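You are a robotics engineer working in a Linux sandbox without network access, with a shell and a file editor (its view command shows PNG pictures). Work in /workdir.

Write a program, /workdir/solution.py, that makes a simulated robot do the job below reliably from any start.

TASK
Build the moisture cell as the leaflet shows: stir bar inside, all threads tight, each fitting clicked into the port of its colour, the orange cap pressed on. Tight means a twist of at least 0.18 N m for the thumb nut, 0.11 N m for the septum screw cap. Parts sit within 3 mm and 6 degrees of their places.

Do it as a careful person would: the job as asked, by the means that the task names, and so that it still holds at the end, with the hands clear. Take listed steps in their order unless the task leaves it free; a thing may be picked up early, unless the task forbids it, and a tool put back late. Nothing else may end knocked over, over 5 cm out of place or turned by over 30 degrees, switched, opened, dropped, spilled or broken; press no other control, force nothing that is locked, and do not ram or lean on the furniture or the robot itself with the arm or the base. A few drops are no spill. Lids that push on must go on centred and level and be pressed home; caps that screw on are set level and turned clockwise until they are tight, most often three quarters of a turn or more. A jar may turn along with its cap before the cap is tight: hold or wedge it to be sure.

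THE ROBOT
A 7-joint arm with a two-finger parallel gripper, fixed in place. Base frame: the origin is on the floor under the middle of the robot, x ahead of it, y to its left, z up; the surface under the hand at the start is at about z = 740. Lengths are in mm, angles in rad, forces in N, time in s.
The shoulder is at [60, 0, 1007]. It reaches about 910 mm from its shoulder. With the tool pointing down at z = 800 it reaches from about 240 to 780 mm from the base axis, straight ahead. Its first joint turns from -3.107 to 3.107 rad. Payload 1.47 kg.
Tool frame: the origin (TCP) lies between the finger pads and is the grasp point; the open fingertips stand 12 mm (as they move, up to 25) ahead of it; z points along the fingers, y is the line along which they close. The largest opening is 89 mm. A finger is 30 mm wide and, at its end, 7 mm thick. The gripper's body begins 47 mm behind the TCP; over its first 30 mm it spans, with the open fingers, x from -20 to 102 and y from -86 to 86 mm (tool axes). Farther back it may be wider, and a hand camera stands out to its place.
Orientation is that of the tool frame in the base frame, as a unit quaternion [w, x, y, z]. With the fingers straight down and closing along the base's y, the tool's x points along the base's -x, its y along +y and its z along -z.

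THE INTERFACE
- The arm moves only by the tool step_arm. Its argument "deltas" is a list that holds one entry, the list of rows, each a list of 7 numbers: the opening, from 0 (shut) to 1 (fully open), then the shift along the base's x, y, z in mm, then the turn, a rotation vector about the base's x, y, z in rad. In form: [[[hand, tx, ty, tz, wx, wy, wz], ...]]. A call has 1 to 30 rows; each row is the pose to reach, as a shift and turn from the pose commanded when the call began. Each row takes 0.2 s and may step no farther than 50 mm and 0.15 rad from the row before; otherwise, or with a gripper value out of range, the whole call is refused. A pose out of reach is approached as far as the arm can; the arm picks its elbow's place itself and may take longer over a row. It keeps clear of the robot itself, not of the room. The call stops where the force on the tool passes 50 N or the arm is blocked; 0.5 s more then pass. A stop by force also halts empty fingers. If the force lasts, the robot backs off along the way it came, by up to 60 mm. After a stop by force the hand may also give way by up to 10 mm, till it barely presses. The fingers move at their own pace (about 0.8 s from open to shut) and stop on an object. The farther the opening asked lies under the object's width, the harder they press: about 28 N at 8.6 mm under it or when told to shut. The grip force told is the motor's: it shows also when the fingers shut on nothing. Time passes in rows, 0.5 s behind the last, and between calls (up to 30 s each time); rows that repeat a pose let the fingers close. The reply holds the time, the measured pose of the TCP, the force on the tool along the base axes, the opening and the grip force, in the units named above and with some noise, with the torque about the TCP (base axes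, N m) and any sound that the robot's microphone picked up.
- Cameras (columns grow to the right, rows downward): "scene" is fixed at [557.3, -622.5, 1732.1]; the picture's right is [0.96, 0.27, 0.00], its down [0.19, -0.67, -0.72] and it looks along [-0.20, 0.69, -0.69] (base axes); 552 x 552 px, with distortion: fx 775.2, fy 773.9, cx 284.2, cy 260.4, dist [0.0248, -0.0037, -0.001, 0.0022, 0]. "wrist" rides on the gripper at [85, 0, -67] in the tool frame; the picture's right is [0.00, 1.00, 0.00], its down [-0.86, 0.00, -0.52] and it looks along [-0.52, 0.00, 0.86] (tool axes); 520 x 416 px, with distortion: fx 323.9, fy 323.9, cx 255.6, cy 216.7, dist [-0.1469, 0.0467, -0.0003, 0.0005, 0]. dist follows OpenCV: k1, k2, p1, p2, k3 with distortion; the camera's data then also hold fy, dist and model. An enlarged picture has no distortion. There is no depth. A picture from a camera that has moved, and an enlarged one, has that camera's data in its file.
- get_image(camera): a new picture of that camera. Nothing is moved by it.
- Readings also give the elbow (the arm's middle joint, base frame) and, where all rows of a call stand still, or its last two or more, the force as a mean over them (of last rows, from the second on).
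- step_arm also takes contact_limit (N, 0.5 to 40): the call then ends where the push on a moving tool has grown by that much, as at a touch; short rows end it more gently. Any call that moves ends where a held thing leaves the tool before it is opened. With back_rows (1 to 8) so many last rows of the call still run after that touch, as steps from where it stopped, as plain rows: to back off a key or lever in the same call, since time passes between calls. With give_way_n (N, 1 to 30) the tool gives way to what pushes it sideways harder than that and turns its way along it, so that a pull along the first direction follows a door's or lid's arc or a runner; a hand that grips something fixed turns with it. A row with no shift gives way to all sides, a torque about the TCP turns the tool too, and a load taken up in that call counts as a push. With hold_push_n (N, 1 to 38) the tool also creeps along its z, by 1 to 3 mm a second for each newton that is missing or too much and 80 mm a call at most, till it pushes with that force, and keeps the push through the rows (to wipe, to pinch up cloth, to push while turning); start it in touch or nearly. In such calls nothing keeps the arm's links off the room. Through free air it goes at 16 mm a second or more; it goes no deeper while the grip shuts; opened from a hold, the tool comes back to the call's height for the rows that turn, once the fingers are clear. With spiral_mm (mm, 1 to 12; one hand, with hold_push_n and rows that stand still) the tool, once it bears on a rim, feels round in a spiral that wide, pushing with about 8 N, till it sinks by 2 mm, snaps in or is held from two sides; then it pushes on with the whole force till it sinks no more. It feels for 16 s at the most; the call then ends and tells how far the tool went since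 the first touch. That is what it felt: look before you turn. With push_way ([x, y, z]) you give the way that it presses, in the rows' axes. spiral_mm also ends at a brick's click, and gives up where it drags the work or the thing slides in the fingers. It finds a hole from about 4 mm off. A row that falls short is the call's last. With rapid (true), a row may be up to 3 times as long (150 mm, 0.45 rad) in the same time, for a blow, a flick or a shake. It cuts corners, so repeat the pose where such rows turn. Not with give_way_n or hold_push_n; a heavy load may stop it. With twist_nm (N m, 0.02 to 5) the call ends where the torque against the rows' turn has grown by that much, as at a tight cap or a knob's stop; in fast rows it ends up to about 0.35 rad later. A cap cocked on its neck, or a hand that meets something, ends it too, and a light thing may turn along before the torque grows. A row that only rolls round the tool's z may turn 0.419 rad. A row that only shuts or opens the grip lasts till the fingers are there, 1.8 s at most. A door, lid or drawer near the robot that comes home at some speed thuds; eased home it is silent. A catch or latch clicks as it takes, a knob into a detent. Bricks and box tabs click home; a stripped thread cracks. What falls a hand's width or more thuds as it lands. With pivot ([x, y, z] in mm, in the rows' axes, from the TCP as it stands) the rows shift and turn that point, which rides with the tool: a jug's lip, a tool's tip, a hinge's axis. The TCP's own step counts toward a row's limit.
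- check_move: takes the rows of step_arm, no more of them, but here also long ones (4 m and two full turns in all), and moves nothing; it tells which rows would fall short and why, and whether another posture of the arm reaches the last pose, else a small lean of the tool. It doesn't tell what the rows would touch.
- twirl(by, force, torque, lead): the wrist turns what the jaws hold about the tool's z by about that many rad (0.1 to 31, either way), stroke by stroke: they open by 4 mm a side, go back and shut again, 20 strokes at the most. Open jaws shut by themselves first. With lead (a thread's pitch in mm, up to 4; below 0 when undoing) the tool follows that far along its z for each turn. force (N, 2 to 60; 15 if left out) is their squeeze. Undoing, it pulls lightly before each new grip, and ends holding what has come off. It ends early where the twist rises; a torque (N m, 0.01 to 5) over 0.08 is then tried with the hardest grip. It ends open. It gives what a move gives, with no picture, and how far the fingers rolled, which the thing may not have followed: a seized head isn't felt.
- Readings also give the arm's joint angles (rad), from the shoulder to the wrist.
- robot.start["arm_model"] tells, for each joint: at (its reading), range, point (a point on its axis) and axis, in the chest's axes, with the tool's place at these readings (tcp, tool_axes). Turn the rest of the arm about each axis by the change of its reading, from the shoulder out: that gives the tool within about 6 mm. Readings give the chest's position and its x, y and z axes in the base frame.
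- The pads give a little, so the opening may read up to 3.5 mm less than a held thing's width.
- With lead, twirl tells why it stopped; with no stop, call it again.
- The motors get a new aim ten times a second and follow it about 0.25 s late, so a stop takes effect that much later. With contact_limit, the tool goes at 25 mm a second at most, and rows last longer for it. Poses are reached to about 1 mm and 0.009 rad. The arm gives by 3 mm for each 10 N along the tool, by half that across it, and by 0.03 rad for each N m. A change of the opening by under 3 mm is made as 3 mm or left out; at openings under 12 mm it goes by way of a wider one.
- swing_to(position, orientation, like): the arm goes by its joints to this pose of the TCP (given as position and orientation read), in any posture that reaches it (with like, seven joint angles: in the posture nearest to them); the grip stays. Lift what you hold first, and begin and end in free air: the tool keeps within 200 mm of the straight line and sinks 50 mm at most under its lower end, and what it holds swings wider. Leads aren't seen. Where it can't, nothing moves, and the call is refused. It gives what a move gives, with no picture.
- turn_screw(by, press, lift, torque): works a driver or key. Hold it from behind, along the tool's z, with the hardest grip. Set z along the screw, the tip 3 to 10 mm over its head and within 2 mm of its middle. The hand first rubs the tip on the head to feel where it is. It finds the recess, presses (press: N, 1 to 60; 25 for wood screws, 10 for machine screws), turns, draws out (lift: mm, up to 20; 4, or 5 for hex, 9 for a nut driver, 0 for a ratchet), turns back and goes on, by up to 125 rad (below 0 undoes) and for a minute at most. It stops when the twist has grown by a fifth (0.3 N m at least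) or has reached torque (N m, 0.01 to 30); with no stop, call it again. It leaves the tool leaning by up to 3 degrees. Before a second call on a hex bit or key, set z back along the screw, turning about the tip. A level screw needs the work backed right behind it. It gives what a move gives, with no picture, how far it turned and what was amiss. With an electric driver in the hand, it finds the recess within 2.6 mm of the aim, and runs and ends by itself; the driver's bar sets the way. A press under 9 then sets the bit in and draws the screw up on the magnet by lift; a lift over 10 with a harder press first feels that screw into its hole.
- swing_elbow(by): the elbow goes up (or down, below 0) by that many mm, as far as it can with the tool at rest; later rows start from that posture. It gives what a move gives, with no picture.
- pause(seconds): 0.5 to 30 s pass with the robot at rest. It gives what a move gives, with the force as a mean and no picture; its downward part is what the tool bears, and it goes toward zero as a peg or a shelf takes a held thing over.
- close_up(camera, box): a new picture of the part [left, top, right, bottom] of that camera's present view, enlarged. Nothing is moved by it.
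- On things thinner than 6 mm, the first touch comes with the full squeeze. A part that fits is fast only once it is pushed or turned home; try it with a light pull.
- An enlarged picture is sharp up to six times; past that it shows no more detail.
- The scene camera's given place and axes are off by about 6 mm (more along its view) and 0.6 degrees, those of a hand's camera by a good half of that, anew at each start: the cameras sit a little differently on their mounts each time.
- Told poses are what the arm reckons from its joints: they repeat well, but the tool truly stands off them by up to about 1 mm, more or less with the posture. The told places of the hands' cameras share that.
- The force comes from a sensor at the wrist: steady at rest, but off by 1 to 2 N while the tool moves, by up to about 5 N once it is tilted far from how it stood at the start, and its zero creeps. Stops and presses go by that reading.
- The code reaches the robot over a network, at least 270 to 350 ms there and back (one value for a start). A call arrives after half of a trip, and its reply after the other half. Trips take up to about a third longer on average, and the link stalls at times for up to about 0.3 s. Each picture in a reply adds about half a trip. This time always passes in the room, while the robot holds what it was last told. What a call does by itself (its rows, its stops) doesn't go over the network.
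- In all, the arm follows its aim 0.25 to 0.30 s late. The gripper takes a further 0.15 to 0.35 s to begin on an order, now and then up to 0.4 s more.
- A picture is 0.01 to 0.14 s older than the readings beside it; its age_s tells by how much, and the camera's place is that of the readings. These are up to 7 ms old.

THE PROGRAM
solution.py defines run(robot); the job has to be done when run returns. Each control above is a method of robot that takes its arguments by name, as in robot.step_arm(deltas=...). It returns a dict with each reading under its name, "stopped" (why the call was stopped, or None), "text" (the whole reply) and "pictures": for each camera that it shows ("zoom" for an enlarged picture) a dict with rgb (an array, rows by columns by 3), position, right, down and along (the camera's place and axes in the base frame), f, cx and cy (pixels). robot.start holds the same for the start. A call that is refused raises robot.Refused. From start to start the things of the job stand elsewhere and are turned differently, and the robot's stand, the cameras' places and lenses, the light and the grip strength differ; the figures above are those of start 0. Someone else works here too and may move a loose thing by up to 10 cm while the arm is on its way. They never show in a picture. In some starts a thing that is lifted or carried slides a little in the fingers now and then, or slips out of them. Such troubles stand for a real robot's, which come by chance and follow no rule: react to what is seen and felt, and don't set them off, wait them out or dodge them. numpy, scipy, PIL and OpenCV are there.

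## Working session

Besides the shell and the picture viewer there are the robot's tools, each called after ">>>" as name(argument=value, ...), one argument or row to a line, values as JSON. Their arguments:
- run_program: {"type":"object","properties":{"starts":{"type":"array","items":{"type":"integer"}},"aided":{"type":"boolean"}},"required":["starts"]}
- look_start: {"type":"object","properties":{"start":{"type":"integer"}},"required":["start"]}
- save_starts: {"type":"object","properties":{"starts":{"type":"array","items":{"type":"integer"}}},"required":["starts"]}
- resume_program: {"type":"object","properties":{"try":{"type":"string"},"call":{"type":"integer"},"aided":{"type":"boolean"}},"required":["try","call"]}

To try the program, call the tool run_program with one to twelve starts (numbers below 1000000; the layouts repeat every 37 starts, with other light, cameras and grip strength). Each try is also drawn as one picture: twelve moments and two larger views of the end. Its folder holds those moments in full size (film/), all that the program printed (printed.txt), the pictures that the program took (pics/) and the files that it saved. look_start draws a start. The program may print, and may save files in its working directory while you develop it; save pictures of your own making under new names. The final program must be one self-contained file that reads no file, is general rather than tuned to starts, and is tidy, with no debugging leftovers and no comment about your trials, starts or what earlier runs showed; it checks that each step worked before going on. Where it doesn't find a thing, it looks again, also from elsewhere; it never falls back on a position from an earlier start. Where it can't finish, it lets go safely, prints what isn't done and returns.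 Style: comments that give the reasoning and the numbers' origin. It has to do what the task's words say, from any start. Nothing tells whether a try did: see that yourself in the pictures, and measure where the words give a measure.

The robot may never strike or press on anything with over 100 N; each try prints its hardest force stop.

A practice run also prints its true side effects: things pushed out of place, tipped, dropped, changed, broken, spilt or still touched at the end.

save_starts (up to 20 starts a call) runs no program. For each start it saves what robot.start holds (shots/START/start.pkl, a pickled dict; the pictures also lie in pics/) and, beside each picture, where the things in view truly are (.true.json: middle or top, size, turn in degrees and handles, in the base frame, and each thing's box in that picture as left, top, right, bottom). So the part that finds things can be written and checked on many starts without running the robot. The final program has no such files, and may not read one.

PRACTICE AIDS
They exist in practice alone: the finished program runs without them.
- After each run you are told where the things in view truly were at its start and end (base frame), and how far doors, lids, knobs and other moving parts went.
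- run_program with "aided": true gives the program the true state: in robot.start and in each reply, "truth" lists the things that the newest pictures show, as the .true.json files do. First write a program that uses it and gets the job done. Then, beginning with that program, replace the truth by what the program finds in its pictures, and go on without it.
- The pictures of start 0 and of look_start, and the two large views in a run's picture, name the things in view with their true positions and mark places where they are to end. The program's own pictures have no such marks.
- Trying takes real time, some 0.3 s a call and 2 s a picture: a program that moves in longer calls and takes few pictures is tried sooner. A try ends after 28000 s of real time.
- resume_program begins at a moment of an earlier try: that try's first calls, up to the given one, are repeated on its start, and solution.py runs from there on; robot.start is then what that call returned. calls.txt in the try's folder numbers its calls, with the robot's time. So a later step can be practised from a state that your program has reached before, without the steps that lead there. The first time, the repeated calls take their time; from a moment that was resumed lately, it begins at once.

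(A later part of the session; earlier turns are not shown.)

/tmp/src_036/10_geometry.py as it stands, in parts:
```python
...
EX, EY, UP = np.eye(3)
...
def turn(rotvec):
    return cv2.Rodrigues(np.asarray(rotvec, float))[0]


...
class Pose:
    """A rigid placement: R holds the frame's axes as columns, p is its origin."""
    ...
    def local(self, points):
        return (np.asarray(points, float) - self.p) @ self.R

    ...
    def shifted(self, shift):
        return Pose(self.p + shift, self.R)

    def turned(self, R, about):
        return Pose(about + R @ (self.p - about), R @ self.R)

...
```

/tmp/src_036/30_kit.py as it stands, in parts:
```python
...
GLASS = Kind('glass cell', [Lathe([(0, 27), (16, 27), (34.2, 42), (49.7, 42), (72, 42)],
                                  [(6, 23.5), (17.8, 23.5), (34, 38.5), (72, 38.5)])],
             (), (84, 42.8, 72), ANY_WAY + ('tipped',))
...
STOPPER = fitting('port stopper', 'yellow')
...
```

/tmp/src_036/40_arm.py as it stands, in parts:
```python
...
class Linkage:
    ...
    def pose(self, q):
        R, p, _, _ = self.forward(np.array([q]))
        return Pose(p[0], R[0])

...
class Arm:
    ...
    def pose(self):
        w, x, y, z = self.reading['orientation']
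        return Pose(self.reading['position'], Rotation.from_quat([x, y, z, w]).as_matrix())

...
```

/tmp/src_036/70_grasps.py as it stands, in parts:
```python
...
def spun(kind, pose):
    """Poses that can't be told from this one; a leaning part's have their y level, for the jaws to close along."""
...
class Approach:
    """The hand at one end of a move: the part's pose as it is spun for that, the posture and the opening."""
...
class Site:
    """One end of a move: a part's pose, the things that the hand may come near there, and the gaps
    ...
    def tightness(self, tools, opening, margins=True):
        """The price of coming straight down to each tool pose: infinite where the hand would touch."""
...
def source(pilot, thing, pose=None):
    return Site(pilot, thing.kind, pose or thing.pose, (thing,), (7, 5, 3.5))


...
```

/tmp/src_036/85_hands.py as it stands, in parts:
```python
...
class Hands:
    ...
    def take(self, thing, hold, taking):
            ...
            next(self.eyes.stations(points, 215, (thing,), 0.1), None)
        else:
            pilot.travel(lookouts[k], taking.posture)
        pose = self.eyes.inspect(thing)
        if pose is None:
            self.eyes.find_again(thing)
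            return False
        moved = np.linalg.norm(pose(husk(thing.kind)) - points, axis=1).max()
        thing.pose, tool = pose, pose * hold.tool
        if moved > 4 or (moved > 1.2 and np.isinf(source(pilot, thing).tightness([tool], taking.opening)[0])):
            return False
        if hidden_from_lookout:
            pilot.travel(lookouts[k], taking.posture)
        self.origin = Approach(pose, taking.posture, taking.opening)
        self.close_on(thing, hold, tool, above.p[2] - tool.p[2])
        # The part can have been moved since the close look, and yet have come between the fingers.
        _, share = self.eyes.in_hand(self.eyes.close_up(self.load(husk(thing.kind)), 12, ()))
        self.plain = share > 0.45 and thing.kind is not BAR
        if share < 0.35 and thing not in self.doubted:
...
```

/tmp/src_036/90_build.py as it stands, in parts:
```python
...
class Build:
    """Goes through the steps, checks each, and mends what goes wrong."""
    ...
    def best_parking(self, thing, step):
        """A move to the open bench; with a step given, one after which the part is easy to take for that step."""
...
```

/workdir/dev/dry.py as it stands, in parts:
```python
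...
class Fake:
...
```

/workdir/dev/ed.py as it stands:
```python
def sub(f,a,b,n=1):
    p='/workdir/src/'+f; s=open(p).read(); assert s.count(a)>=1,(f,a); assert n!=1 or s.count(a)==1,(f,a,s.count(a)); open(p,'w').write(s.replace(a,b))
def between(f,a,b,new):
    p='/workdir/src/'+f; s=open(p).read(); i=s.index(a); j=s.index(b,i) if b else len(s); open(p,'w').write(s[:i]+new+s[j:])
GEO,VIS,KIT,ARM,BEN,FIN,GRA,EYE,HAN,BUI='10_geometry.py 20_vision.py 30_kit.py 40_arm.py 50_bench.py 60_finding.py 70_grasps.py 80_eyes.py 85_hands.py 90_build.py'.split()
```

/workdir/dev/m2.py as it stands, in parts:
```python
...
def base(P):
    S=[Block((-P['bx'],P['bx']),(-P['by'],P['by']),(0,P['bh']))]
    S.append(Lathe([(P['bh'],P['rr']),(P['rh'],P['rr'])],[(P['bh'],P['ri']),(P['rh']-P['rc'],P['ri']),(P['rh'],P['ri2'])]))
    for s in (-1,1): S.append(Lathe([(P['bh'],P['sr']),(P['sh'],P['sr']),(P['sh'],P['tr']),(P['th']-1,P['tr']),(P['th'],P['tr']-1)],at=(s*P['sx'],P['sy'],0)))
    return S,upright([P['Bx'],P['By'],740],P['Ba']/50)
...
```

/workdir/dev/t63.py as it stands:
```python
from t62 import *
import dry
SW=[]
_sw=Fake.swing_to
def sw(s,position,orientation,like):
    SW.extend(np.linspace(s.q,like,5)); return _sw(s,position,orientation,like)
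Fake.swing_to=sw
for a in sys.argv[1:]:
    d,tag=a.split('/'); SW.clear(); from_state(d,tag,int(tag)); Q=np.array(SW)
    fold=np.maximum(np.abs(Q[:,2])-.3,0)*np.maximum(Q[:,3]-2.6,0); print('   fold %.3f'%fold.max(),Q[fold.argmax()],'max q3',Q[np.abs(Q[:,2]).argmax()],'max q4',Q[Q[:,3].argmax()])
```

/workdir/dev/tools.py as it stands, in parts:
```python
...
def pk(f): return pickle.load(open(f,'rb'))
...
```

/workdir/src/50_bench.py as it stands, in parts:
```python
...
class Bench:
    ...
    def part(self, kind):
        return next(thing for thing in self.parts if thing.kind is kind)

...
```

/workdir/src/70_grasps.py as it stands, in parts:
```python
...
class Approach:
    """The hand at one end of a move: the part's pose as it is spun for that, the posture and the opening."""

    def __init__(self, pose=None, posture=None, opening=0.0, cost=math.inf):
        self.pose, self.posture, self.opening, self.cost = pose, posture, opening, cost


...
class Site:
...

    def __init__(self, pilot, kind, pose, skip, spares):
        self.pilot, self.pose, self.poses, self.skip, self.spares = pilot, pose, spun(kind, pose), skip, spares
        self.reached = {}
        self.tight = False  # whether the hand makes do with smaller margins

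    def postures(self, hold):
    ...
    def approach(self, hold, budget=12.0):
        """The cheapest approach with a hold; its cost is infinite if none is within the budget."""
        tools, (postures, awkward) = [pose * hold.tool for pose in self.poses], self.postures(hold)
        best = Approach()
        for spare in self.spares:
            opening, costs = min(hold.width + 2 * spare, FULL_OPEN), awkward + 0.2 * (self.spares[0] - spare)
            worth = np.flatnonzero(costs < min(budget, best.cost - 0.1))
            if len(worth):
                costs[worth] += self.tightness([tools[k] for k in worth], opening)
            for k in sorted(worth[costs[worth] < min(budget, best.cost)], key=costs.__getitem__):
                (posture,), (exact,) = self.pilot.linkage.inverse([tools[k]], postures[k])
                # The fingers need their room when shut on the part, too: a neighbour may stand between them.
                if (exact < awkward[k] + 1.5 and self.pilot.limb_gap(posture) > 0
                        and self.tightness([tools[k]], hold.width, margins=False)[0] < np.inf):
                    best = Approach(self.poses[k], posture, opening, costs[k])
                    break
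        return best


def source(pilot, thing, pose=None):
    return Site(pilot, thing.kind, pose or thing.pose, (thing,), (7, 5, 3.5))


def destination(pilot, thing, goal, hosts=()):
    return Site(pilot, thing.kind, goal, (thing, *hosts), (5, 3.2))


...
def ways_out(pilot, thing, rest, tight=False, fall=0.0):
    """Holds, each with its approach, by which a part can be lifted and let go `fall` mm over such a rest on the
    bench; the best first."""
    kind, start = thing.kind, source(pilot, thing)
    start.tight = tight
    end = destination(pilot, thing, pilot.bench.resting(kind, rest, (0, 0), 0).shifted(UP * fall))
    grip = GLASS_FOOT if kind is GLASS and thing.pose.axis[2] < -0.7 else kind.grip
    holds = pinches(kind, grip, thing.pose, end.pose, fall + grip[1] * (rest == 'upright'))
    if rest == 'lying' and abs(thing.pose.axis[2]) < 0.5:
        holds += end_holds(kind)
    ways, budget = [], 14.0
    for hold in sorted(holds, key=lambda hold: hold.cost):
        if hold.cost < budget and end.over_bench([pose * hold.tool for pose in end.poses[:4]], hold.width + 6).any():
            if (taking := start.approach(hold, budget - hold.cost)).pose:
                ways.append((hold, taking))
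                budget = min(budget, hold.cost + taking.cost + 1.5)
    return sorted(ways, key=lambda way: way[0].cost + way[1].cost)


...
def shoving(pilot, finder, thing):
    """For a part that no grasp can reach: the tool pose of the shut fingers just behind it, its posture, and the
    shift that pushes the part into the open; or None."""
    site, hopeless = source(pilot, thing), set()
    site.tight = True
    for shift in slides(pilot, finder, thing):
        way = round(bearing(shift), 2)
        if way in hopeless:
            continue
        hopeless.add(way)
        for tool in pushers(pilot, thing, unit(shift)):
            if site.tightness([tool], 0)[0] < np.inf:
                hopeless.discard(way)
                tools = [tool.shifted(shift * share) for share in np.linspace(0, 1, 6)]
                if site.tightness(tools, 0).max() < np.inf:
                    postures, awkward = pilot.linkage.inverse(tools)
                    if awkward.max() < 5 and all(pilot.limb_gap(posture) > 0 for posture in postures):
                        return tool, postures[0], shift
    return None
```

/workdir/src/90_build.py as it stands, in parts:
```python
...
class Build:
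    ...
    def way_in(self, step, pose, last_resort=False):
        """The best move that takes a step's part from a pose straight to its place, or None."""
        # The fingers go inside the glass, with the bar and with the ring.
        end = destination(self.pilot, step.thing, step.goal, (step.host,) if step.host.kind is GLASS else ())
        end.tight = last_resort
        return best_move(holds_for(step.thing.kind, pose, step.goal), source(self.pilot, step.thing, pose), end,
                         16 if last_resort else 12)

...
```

```bash
cd /workdir/runs; for s in 297; do echo == $s; grep -n "^#" 036_start$s/log.txt | grep -i "TROUBLE\|fallen\|inspect\|DONE\|park\|drag\|find port" | cut -c1-170 | head -70; done; echo == 305; grep -n -B5 "TROUBLE" 036_start305/log.txt | cut -c1-230; grep -n -A22 "TROUBLE" 036_start305/log.txt | grep "#" | cut -c1-200; grep -n "def edges" -A3 ../src/*
```

```text
== 297
31:# find port stopper 0.49
46:# park port stopper
53:# inspect port stopper [-0.27  0.17  0.  ] 0.57 0.68
58:# inspect port stopper [-0.98 -0.29  0.  ] 0.47 0.57
77:# inspect port stopper [-1.39  0.51  0.  ] 0.54 0.54
82:# inspect port stopper [ 1.23 -0.68  0.  ] 0.54 0.7
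87:# inspect port stopper [-0.86  0.79  0.  ] 0.55 0.71
92:# inspect port stopper [-0.52  0.15  0.  ] 0.5 0.53
93:# TROUBLE the fingers can not get at the port stopper
94:# park port stopper
99:# inspect port stopper [ 1.36 -0.89  0.  ] 0.55 0.71
104:# inspect port stopper [-0.05  0.    0.  ] 0.54 0.7
135:# inspect glass cell [ 0.04 -0.45  0.  ] 0.6 0.42
143:# TROUBLE the hand stopped on its way up (stopped in row 1: the held thing left the tool; the commanded pose is now the measured one)
158:# fallen glass cell 0.51 (array([475.58, 614.47, 775.02]), array([0., 0., 1.]))
163:# inspect glass cell [-0.77 -0.47  0.  ] 0.5 0.46
189:# DONE glass cell
196:# inspect stir bar [-0.42 -0.06  0.  ] 0.85 0.74
223:# DONE stir bar
229:# inspect seal ring [ 0.5  -0.68  0.  ] 0.85 0.73
260:# DONE seal ring
266:# inspect lid [-0.27  0.04  0.  ] 0.75 0.79
291:# DONE lid
293:# park thumb nut
298:# inspect thumb nut [ 0.34 -0.08  0.  ] 0.96 0.7
326:# inspect thumb nut [ 0.24 -0.64  0.  ] 0.92 0.72
358:# DONE thumb nut
364:# inspect thumb nut [ 0.3  -0.25  0.  ] 0.96 0.72
397:# DONE thumb nut
405:# inspect septum [0.37 0.22 0.  ] 0.85 0.74
433:# DONE septum
439:# inspect septum screw cap [ 0.03 -0.4   0.  ] 0.76 0.65
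472:# DONE septum screw cap
479:# inspect drying tube [0.54 0.06 0.  ] 0.67 0.67
517:# DONE drying tube
522:# inspect sieve cartridge [-0.97 -0.33  0.  ] 0.98 0.71
548:# DONE sieve cartridge
554:# inspect orange cap [-0.08 -0.05  0.  ] 0.65 0.75
563:# TROUBLE the arm stopped on its way (the held thing left the tool; the commanded pose is now the measured one)
581:# fallen orange cap 0.51 (array([500.46, 106.82, 751.52]), array([ 0., -0., -1.]))
588:# park orange cap
593:# inspect orange cap [-0.44 -0.01  0.  ] 0.73 0.76
623:# inspect orange cap [ 0.29 -1.73  0.  ] 0.71 0.77
658:# DONE orange cap
664:# inspect dosing tip [-0.19  0.95  0.  ] 0.78 0.65
702:# DONE dosing tip
707:# inspect electrode [-0.36  0.83  0.  ] 0.75 0.55
742:# DONE electrode
751:# inspect port stopper [-2.02 -3.3   0.  ] 0.73 0.7
757:# inspect port stopper [0.41 0.08 0.  ] 0.68 0.7
808:# DONE port stopper
814:# inspect drain tube [-0.38  0.4   0.  ] 0.75 0.61
856:# DONE drain tube
== 305
330-# inspect drying tube [-0.38 -0.31  0.  ] 0.88 0.77
331-213 step_arm (1, array([  0.39,   0.19,  -1.27, -29.56,  -0.  ,  -0.01,  -0.  ]), {}) t 799.6 p [618.7, 327.3, 842.5] F [0.1, 0.3, 0.3] T [-0.07, 0.03, -0.01] w 36.0 0.1 4.6s
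332-214 step_arm (1, array([ 0.39, -1.46,  0.69, -1.36,  0.  ,  0.  ,  0.  ]), {}) t 801.5 p [616.1, 327.6, 840.0] F [0.0, 0.4, 0.5] T [-0.09, 0.02, 0.0] w 36.0 0.1 3.7s
333-215 step_arm (1, array([0.39, 1.14, 0.39, 1.14, 0.  , 0.  , 0.  ]), {}) t 802.6 p [617.2, 327.4, 841.4] F [-0.1, 0.3, 0.2] T [-0.06, 0.0, 0.0] w 36.0 0.1 3.0s
334-216 step_arm (16, array([  0.39,  -0.  ,  -0.  , -75.26,   0.  ,   0.  ,   0.  ]), {'contact_limit': 4.0}) t 807.0 p [618.0, 328.5, 769.3] F [-0.1, 0.1, 1.1] T [-0.04, 0.0, 0.0] w 36.0 0.1 stopped in row 16: the force on the t
335:# TROUBLE the fingers met something on their way to the drying tube
335:# TROUBLE the fingers met something on their way to the drying tube
340-# find drying tube 0.6
351-# fallen drying tube 0.52 (array([605.13, 329.29, 750.16]), array([-1.  ,  0.05,  0.  ]))
352-# plan drying tube None
353-# park drying tube
357-# flipped drying tube 0.89 0.79 (0.3545028269290924, 0.05931815877556801)
../src/10_geometry.py:117:    def edges(self, eye, spacing):
../src/10_geometry.py-118-        """Points and tangents of the rims and of the flanks that the eye sees edge-on."""
../src/10_geometry.py-119-        eye = eye - self.at
../src/10_geometry.py-120-        points, tangents = [], []
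--
../src/10_geometry.py:179:    def edges(self, eye, spacing):
../src/10_geometry.py-180-        points, tangents = [], []
../src/10_geometry.py-181-        for k in range(3):
../src/10_geometry.py-182-            i, j = (k + 1) % 3, (k + 2) % 3
```

```bash
cd /workdir/runs; grep -h "^truth" 036_start296/log.txt | cut -c1-200 | head -20; grep -h "^# flipped" 03[56]_start*/log.txt | python3 -c "
import sys,re
rows=[]
for l in sys.stdin:
    m=re.match(r'# flipped (.*?) ([\d.]+) ([\d.]+) \(([\d.e-]+), ([\d.e-]+)\)',l)
    if m: rows.append((m[1],float(m[2])+float(m[3]),float(m[4])+float(m[5])))
import collections
d=collections.defaultdict(list)
for n,a,b in rows: d[n].append(round(b-a,2))
for n in d: print(n,len(d[n]),sorted(d[n])[-6:])
"
```

```text
truth [('glass cell', array([ 0.88,  0.31, 70.4 ]), 0)]
truth [('cell stir bar', array([ 6.54,  7.38, 42.4 ]), 90)]
truth [('seal ring', array([  0.88,   0.31, 103.4 ]), 0)]
truth [('cell lid', array([ -0.53,   0.31, 123.4 ]), 0)]
truth [('thumb nut', array([ 116.18, -163.  ,    7.4 ]), 0), ('thumb nut', array([-64.17,  20.09, 127.4 ]), 0)]
truth [('thumb nut', array([ 64.52,  20.13, 127.4 ]), 0), ('thumb nut', array([-64.17,  20.09, 127.4 ]), 0)]
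truth [('septum', array([ -1.24,   1.02, 138.4 ]), 0)]
truth [('septum screw cap', array([ -0.53,   0.31, 139.4 ]), 0)]
truth [('drying tube', array([ -0.54,  28.59, 144.4 ]), 0)]
truth [('sieve cartridge', array([ -0.54,  28.59, 160.4 ]), 0)]
truth [('drying tube cap', array([ -0.54,  28.59, 181.4 ]), 0)]
truth [('dosing tip', array([ 26.34,   8.8 , 118.4 ]), 0)]
truth [('platinum electrode', array([-27.4 ,   8.79, 121.4 ]), 0)]
truth [('port stopper', array([ 15.74, -21.61, 136.4 ]), 0)]
truth [('drain tube', array([-16.79, -21.61, 118.4 ]), 0)]
glass cell 1 [-0.47]
stir bar 27 [0.01, 0.01, 0.01, 0.01, 0.01, 0.02]
drying tube 38 [-0.97, -0.83, -0.8, -0.8, -0.73, -0.66]
port stopper 40 [-0.4, -0.38, -0.36, -0.34, -0.13, 0.65]
septum 6 [-0.52, -0.52, -0.49, -0.48, -0.48, -0.44]
orange cap 2 [-0.4, -0.34]
sieve cartridge 2 [-1.39, -1.1]
dosing tip 1 [-0.59]
```

```bash
cd /workdir/dev; cat > t75.py <<'EOF'
from dry import *
S=pk('/workdir/runs/036_start297/state_00.pkl'); r=Fake(S['start']); B=Build(r); r.B=B; b=B.bench
B.arm.mount=Pose(*S['mount']); b.level=S['level']; B.eyes.finder.area=S['area']
for t,(p,f) in zip([b.base,b.leaflet]+b.stands+b.parts,S['poses']): t.pose=p and Pose(*p)
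t=b.part(STOPPER); print(b.base.pose.local(t.middle), t.pose.axis)
m=B.best_parking(t,None); print(m.hold.cost,m.hold.width,m.taking.cost,m.taking.opening,(m.taking.pose*m.hold.tool).axis)
s=source(B.pilot,t); print('planned',s.tightness([m.taking.pose*m.hold.tool],m.taking.opening))
rng=np.random.default_rng(0); out=[]
for k in range(40):
    p=m.taking.pose.turned(turn(UP*rng.normal()*.02),t.middle).shifted([*rng.normal(size=2)*.9,0]); tool=p*m.hold.tool
    s.tight=False; a=s.tightness([tool],m.taking.opening)[0]; c=s.tightness([tool],m.taking.opening,False)[0]; s.tight=True; d=s.tightness([tool],m.taking.opening)[0]
    out.append(np.isfinite([a,d,c]))
print('normal, tight, none',np.mean(out,0))
EOF
python t75.py; python pv.py 036_start297 $(grep -B1 "inspect port stopper" ../runs/036_start297/log.txt | grep close_up | head -4 | cut -d' ' -f1 | paste -sd,); grep -B2 "inspect port stopper" ../runs/036_start297/log.txt | head -12 | cut -c1-150; cat pv.py
```

```text
[98.65 35.64  7.55] [-0.98  0.19  0.  ]
6.218867924528302 50.99908720212985 0.6189529745059115 64.99908720212986 [-0.  0. -1.]
planned [inf]
normal, tight, none [0.03 1.   1.  ]
30 close_up None
# flipped port stopper 0.57 0.68 (0.37437817454338074, 0.4293549954891205)
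# inspect port stopper [-0.27  0.17  0.  ] 0.57 0.68
--
33 close_up None
# flipped port stopper 0.47 0.57 (0.27964985370635986, 0.377980500459671)
# inspect port stopper [-0.98 -0.29  0.  ] 0.47 0.57
--
49 close_up None
# flipped port stopper 0.54 0.54 (0.23719830811023712, 0.30331489443778986)
# inspect port stopper [-1.39  0.51  0.  ] 0.54 0.54
--
import sys
from tools import *
d=sys.argv[1]; ims=[]
for n in sys.argv[2].split(','):
    im=np.ascontiguousarray(np.asarray(pk(f'/workdir/runs/{d}/p{int(n):03d}.pkl')['rgb'])[...,::-1]); cv2.putText(im,n,(4,16),0,0.55,(0,0,255),2); ims.append(im)
grid(ims,min(3,len(ims)),'/workdir/v/a.png')Traceback (most recent call last):
  File "/workdir/dev/pv.py", line 4, in <module>
    for n in sys.argv[2].split(','):
             ~~~~~~~~^^^
IndexError: list index out of range
```

```bash
cd /workdir/dev; cat > _e.py <<'EOF'
from ed import *
sub(GRA,'''    """The hand at one end of a move: the part's pose as it is spun for that, the posture and the opening."""

    def __init__(self, pose=None, posture=None, opening=0.0, cost=math.inf):
        self.pose, self.posture, self.opening, self.cost = pose, posture, opening, cost
''','''    """The hand at one end of a move: the part's pose as it is spun for that, the posture, the opening, and
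    whether it was planned with the smaller margins."""

    def __init__(self, pose=None, posture=None, opening=0.0, cost=math.inf, tight=False):
        self.pose, self.posture, self.opening, self.cost, self.tight = pose, posture, opening, cost, tight
''')
sub(GRA,"best = Approach(self.poses[k], posture, opening, costs[k])","best = Approach(self.poses[k], posture, opening, costs[k], self.tight)")
sub(GRA,'''    def __init__(self, pilot, kind, pose, skip, spares):
        self.pilot, self.pose, self.poses, self.skip, self.spares = pilot, pose, spun(kind, pose), skip, spares
        self.reached = {}
        self.tight = False  # whether the hand makes do with smaller margins
''','''    def __init__(self, pilot, kind, pose, skip, spares, tight=False):
        self.pilot, self.pose, self.poses, self.skip, self.spares = pilot, pose, spun(kind, pose), skip, spares
        self.tight = tight  # whether the hand makes do with smaller margins
        self.reached = {}
''')
sub(GRA,'''def source(pilot, thing, pose=None):
    return Site(pilot, thing.kind, pose or thing.pose, (thing,), (7, 5, 3.5))


def destination(pilot, thing, goal, hosts=()):
    return Site(pilot, thing.kind, goal, (thing, *hosts), (5, 3.2))
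''','''def source(pilot, thing, pose=None, tight=False):
    return Site(pilot, thing.kind, pose or thing.pose, (thing,), (7, 5, 3.5), tight)


def destination(pilot, thing, goal, hosts=(), tight=False):
    return Site(pilot, thing.kind, goal, (thing, *hosts), (5, 3.2), tight)
''')
sub(GRA,'''    kind, start = thing.kind, source(pilot, thing)
    start.tight = tight
''','''    kind, start = thing.kind, source(pilot, thing, tight=tight)
''')
sub(GRA,'''    site, hopeless = source(pilot, thing), set()
    site.tight = True
''','''    site, hopeless = source(pilot, thing, tight=True), set()
''')
sub(BUI,'''        end = destination(self.pilot, step.thing, step.goal, (step.host,) if step.host.kind is GLASS else ())
        end.tight = last_resort
''','''        hosts = (step.host,) if step.host.kind is GLASS else ()
        end = destination(self.pilot, step.thing, step.goal, hosts, last_resort)
''')
sub(HAN,'''        thing.pose, tool = pose, pose * hold.tool
        if moved > 4 or (moved > 1.2 and np.isinf(source(pilot, thing).tightness([tool], taking.opening)[0])):
''','''        thing.pose, tool, site = pose, pose * hold.tool, source(pilot, thing, pose, taking.tight)
        if moved > 4 or (moved > 1.2 and np.isinf(site.tightness([tool], taking.opening)[0])):
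''')
EOF
python _e.py; grep -n "\.tight\b" ../src/*; python t63.py 036_start297/00 2>&1 | cut -c1-600; python pv.py 036_start297 30,33,49
```

```text
../src/70_grasps.py:108:        self.pose, self.posture, self.opening, self.cost, self.tight = pose, posture, opening, cost, tight
../src/70_grasps.py:120:        self.tight = tight  # whether the hand makes do with smaller margins
../src/70_grasps.py:132:        points, need = hand_points(round(opening), self.tight)
../src/70_grasps.py:137:        bench, (points, need) = self.pilot.bench, hand_points(round(opening), self.tight)
../src/70_grasps.py:164:                    best = Approach(self.poses[k], posture, opening, costs[k], self.tight)
../src/85_hands.py:71:        thing.pose, tool, site = pose, pose * hold.tool, source(pilot, thing, pose, taking.tight)
036_start297 ok 62s park port stopper; glaell 1.6+0.0; stibar 1.5+0.0; HIT hand/glass cell in stir bar -10.4; seaing 3.4+0.0; HIT hand/glass cell in seal ring -4.2; lidlid 2.4+0.0; park thumb nut; thunut 2.4+0.0; thunut 2.4+0.0; septum 4.5+0.0; sepcap 0.9+0.0; dryube 3.2+1.5; siedge 2.0+0.0; oracap 0.7+0.0; dostip 1.1+0.0; HIT load/glass cell in dosing tip -10.3; eleode 1.1+0.0; HIT load/glass cell in electrode -10.3; porper 3.8+0.9; draube 2.0+0.0; HIT load/glass cell in drain tube -10.3
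   fold 0.000 [ 0.99  0.04  0.03  1.64 -0.    1.45 -2.12] max q3 [-0.03  0.46  0.04  1.55  0.8   2.01 -2.34] max q4 [-0.47 -0.32  0.    2.93 -0.61  0.71 -0.87]
```

View /workdir/v/a.png

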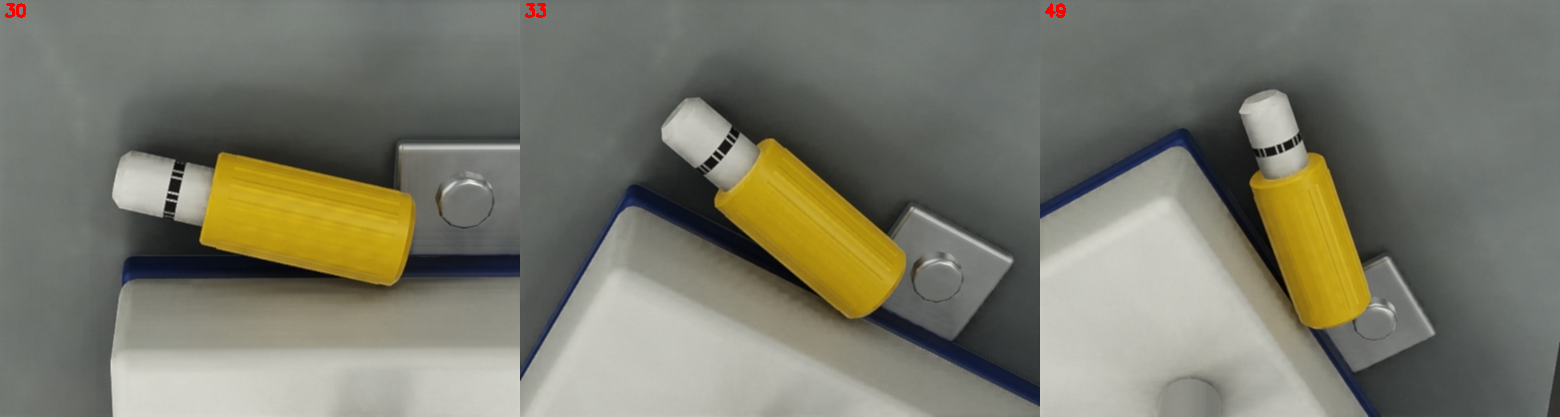

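```bash
cd /workdir/dev; rm -rf /tmp/src_037; cp -r ../src /tmp/src_037; python final.py /workdir/solution.py; cp ../solution.py /tmp/solution_037.py; python -m py_compile ../solution.py && echo ok; grep -n "note(\|open(\|pickle\|DEV" ../solution.py | head; sed -n 1,40p ../solution.py; rm -rf ../runs/02[0-9]_*
```

```text
unused [('run', 2555)]
unused local edges {'eye'}
False 2562 lines; long: []
ok
"""Builds the moisture cell in the order of its leaflet.

The hand camera is calibrated on the cell's base, and each part is found by fitting its model to the edges
and colours in the pictures. For each part a hold is planned that suits both where it lies and where it
goes; if there is none, it is first moved to the open bench. Parts are lowered by touch, pressed till they
click or turned till they are tight, and looked at in their places before the next step begins.

Lengths are in mm, angles in rad, forces in N."""

import collections
import contextlib
import functools
import itertools
import math

import cv2
import numpy as np
from scipy import linalg, ndimage
from scipy.spatial.transform import Rotation

EX, EY, UP = np.eye(3)


# ---------------------------------------------------------------- geometry

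def unit(v):
    v = np.asarray(v, float)
    return v / np.maximum(np.linalg.norm(v, axis=-1, keepdims=True), 1e-12)


def norm(v):
    return float(np.linalg.norm(v))


def wrap(angle):
    return (angle + math.pi) % (2 * math.pi) - math.pi


def turn(rotvec):
    return cv2.Rodrigues(np.asarray(rotvec, float))[0]
```

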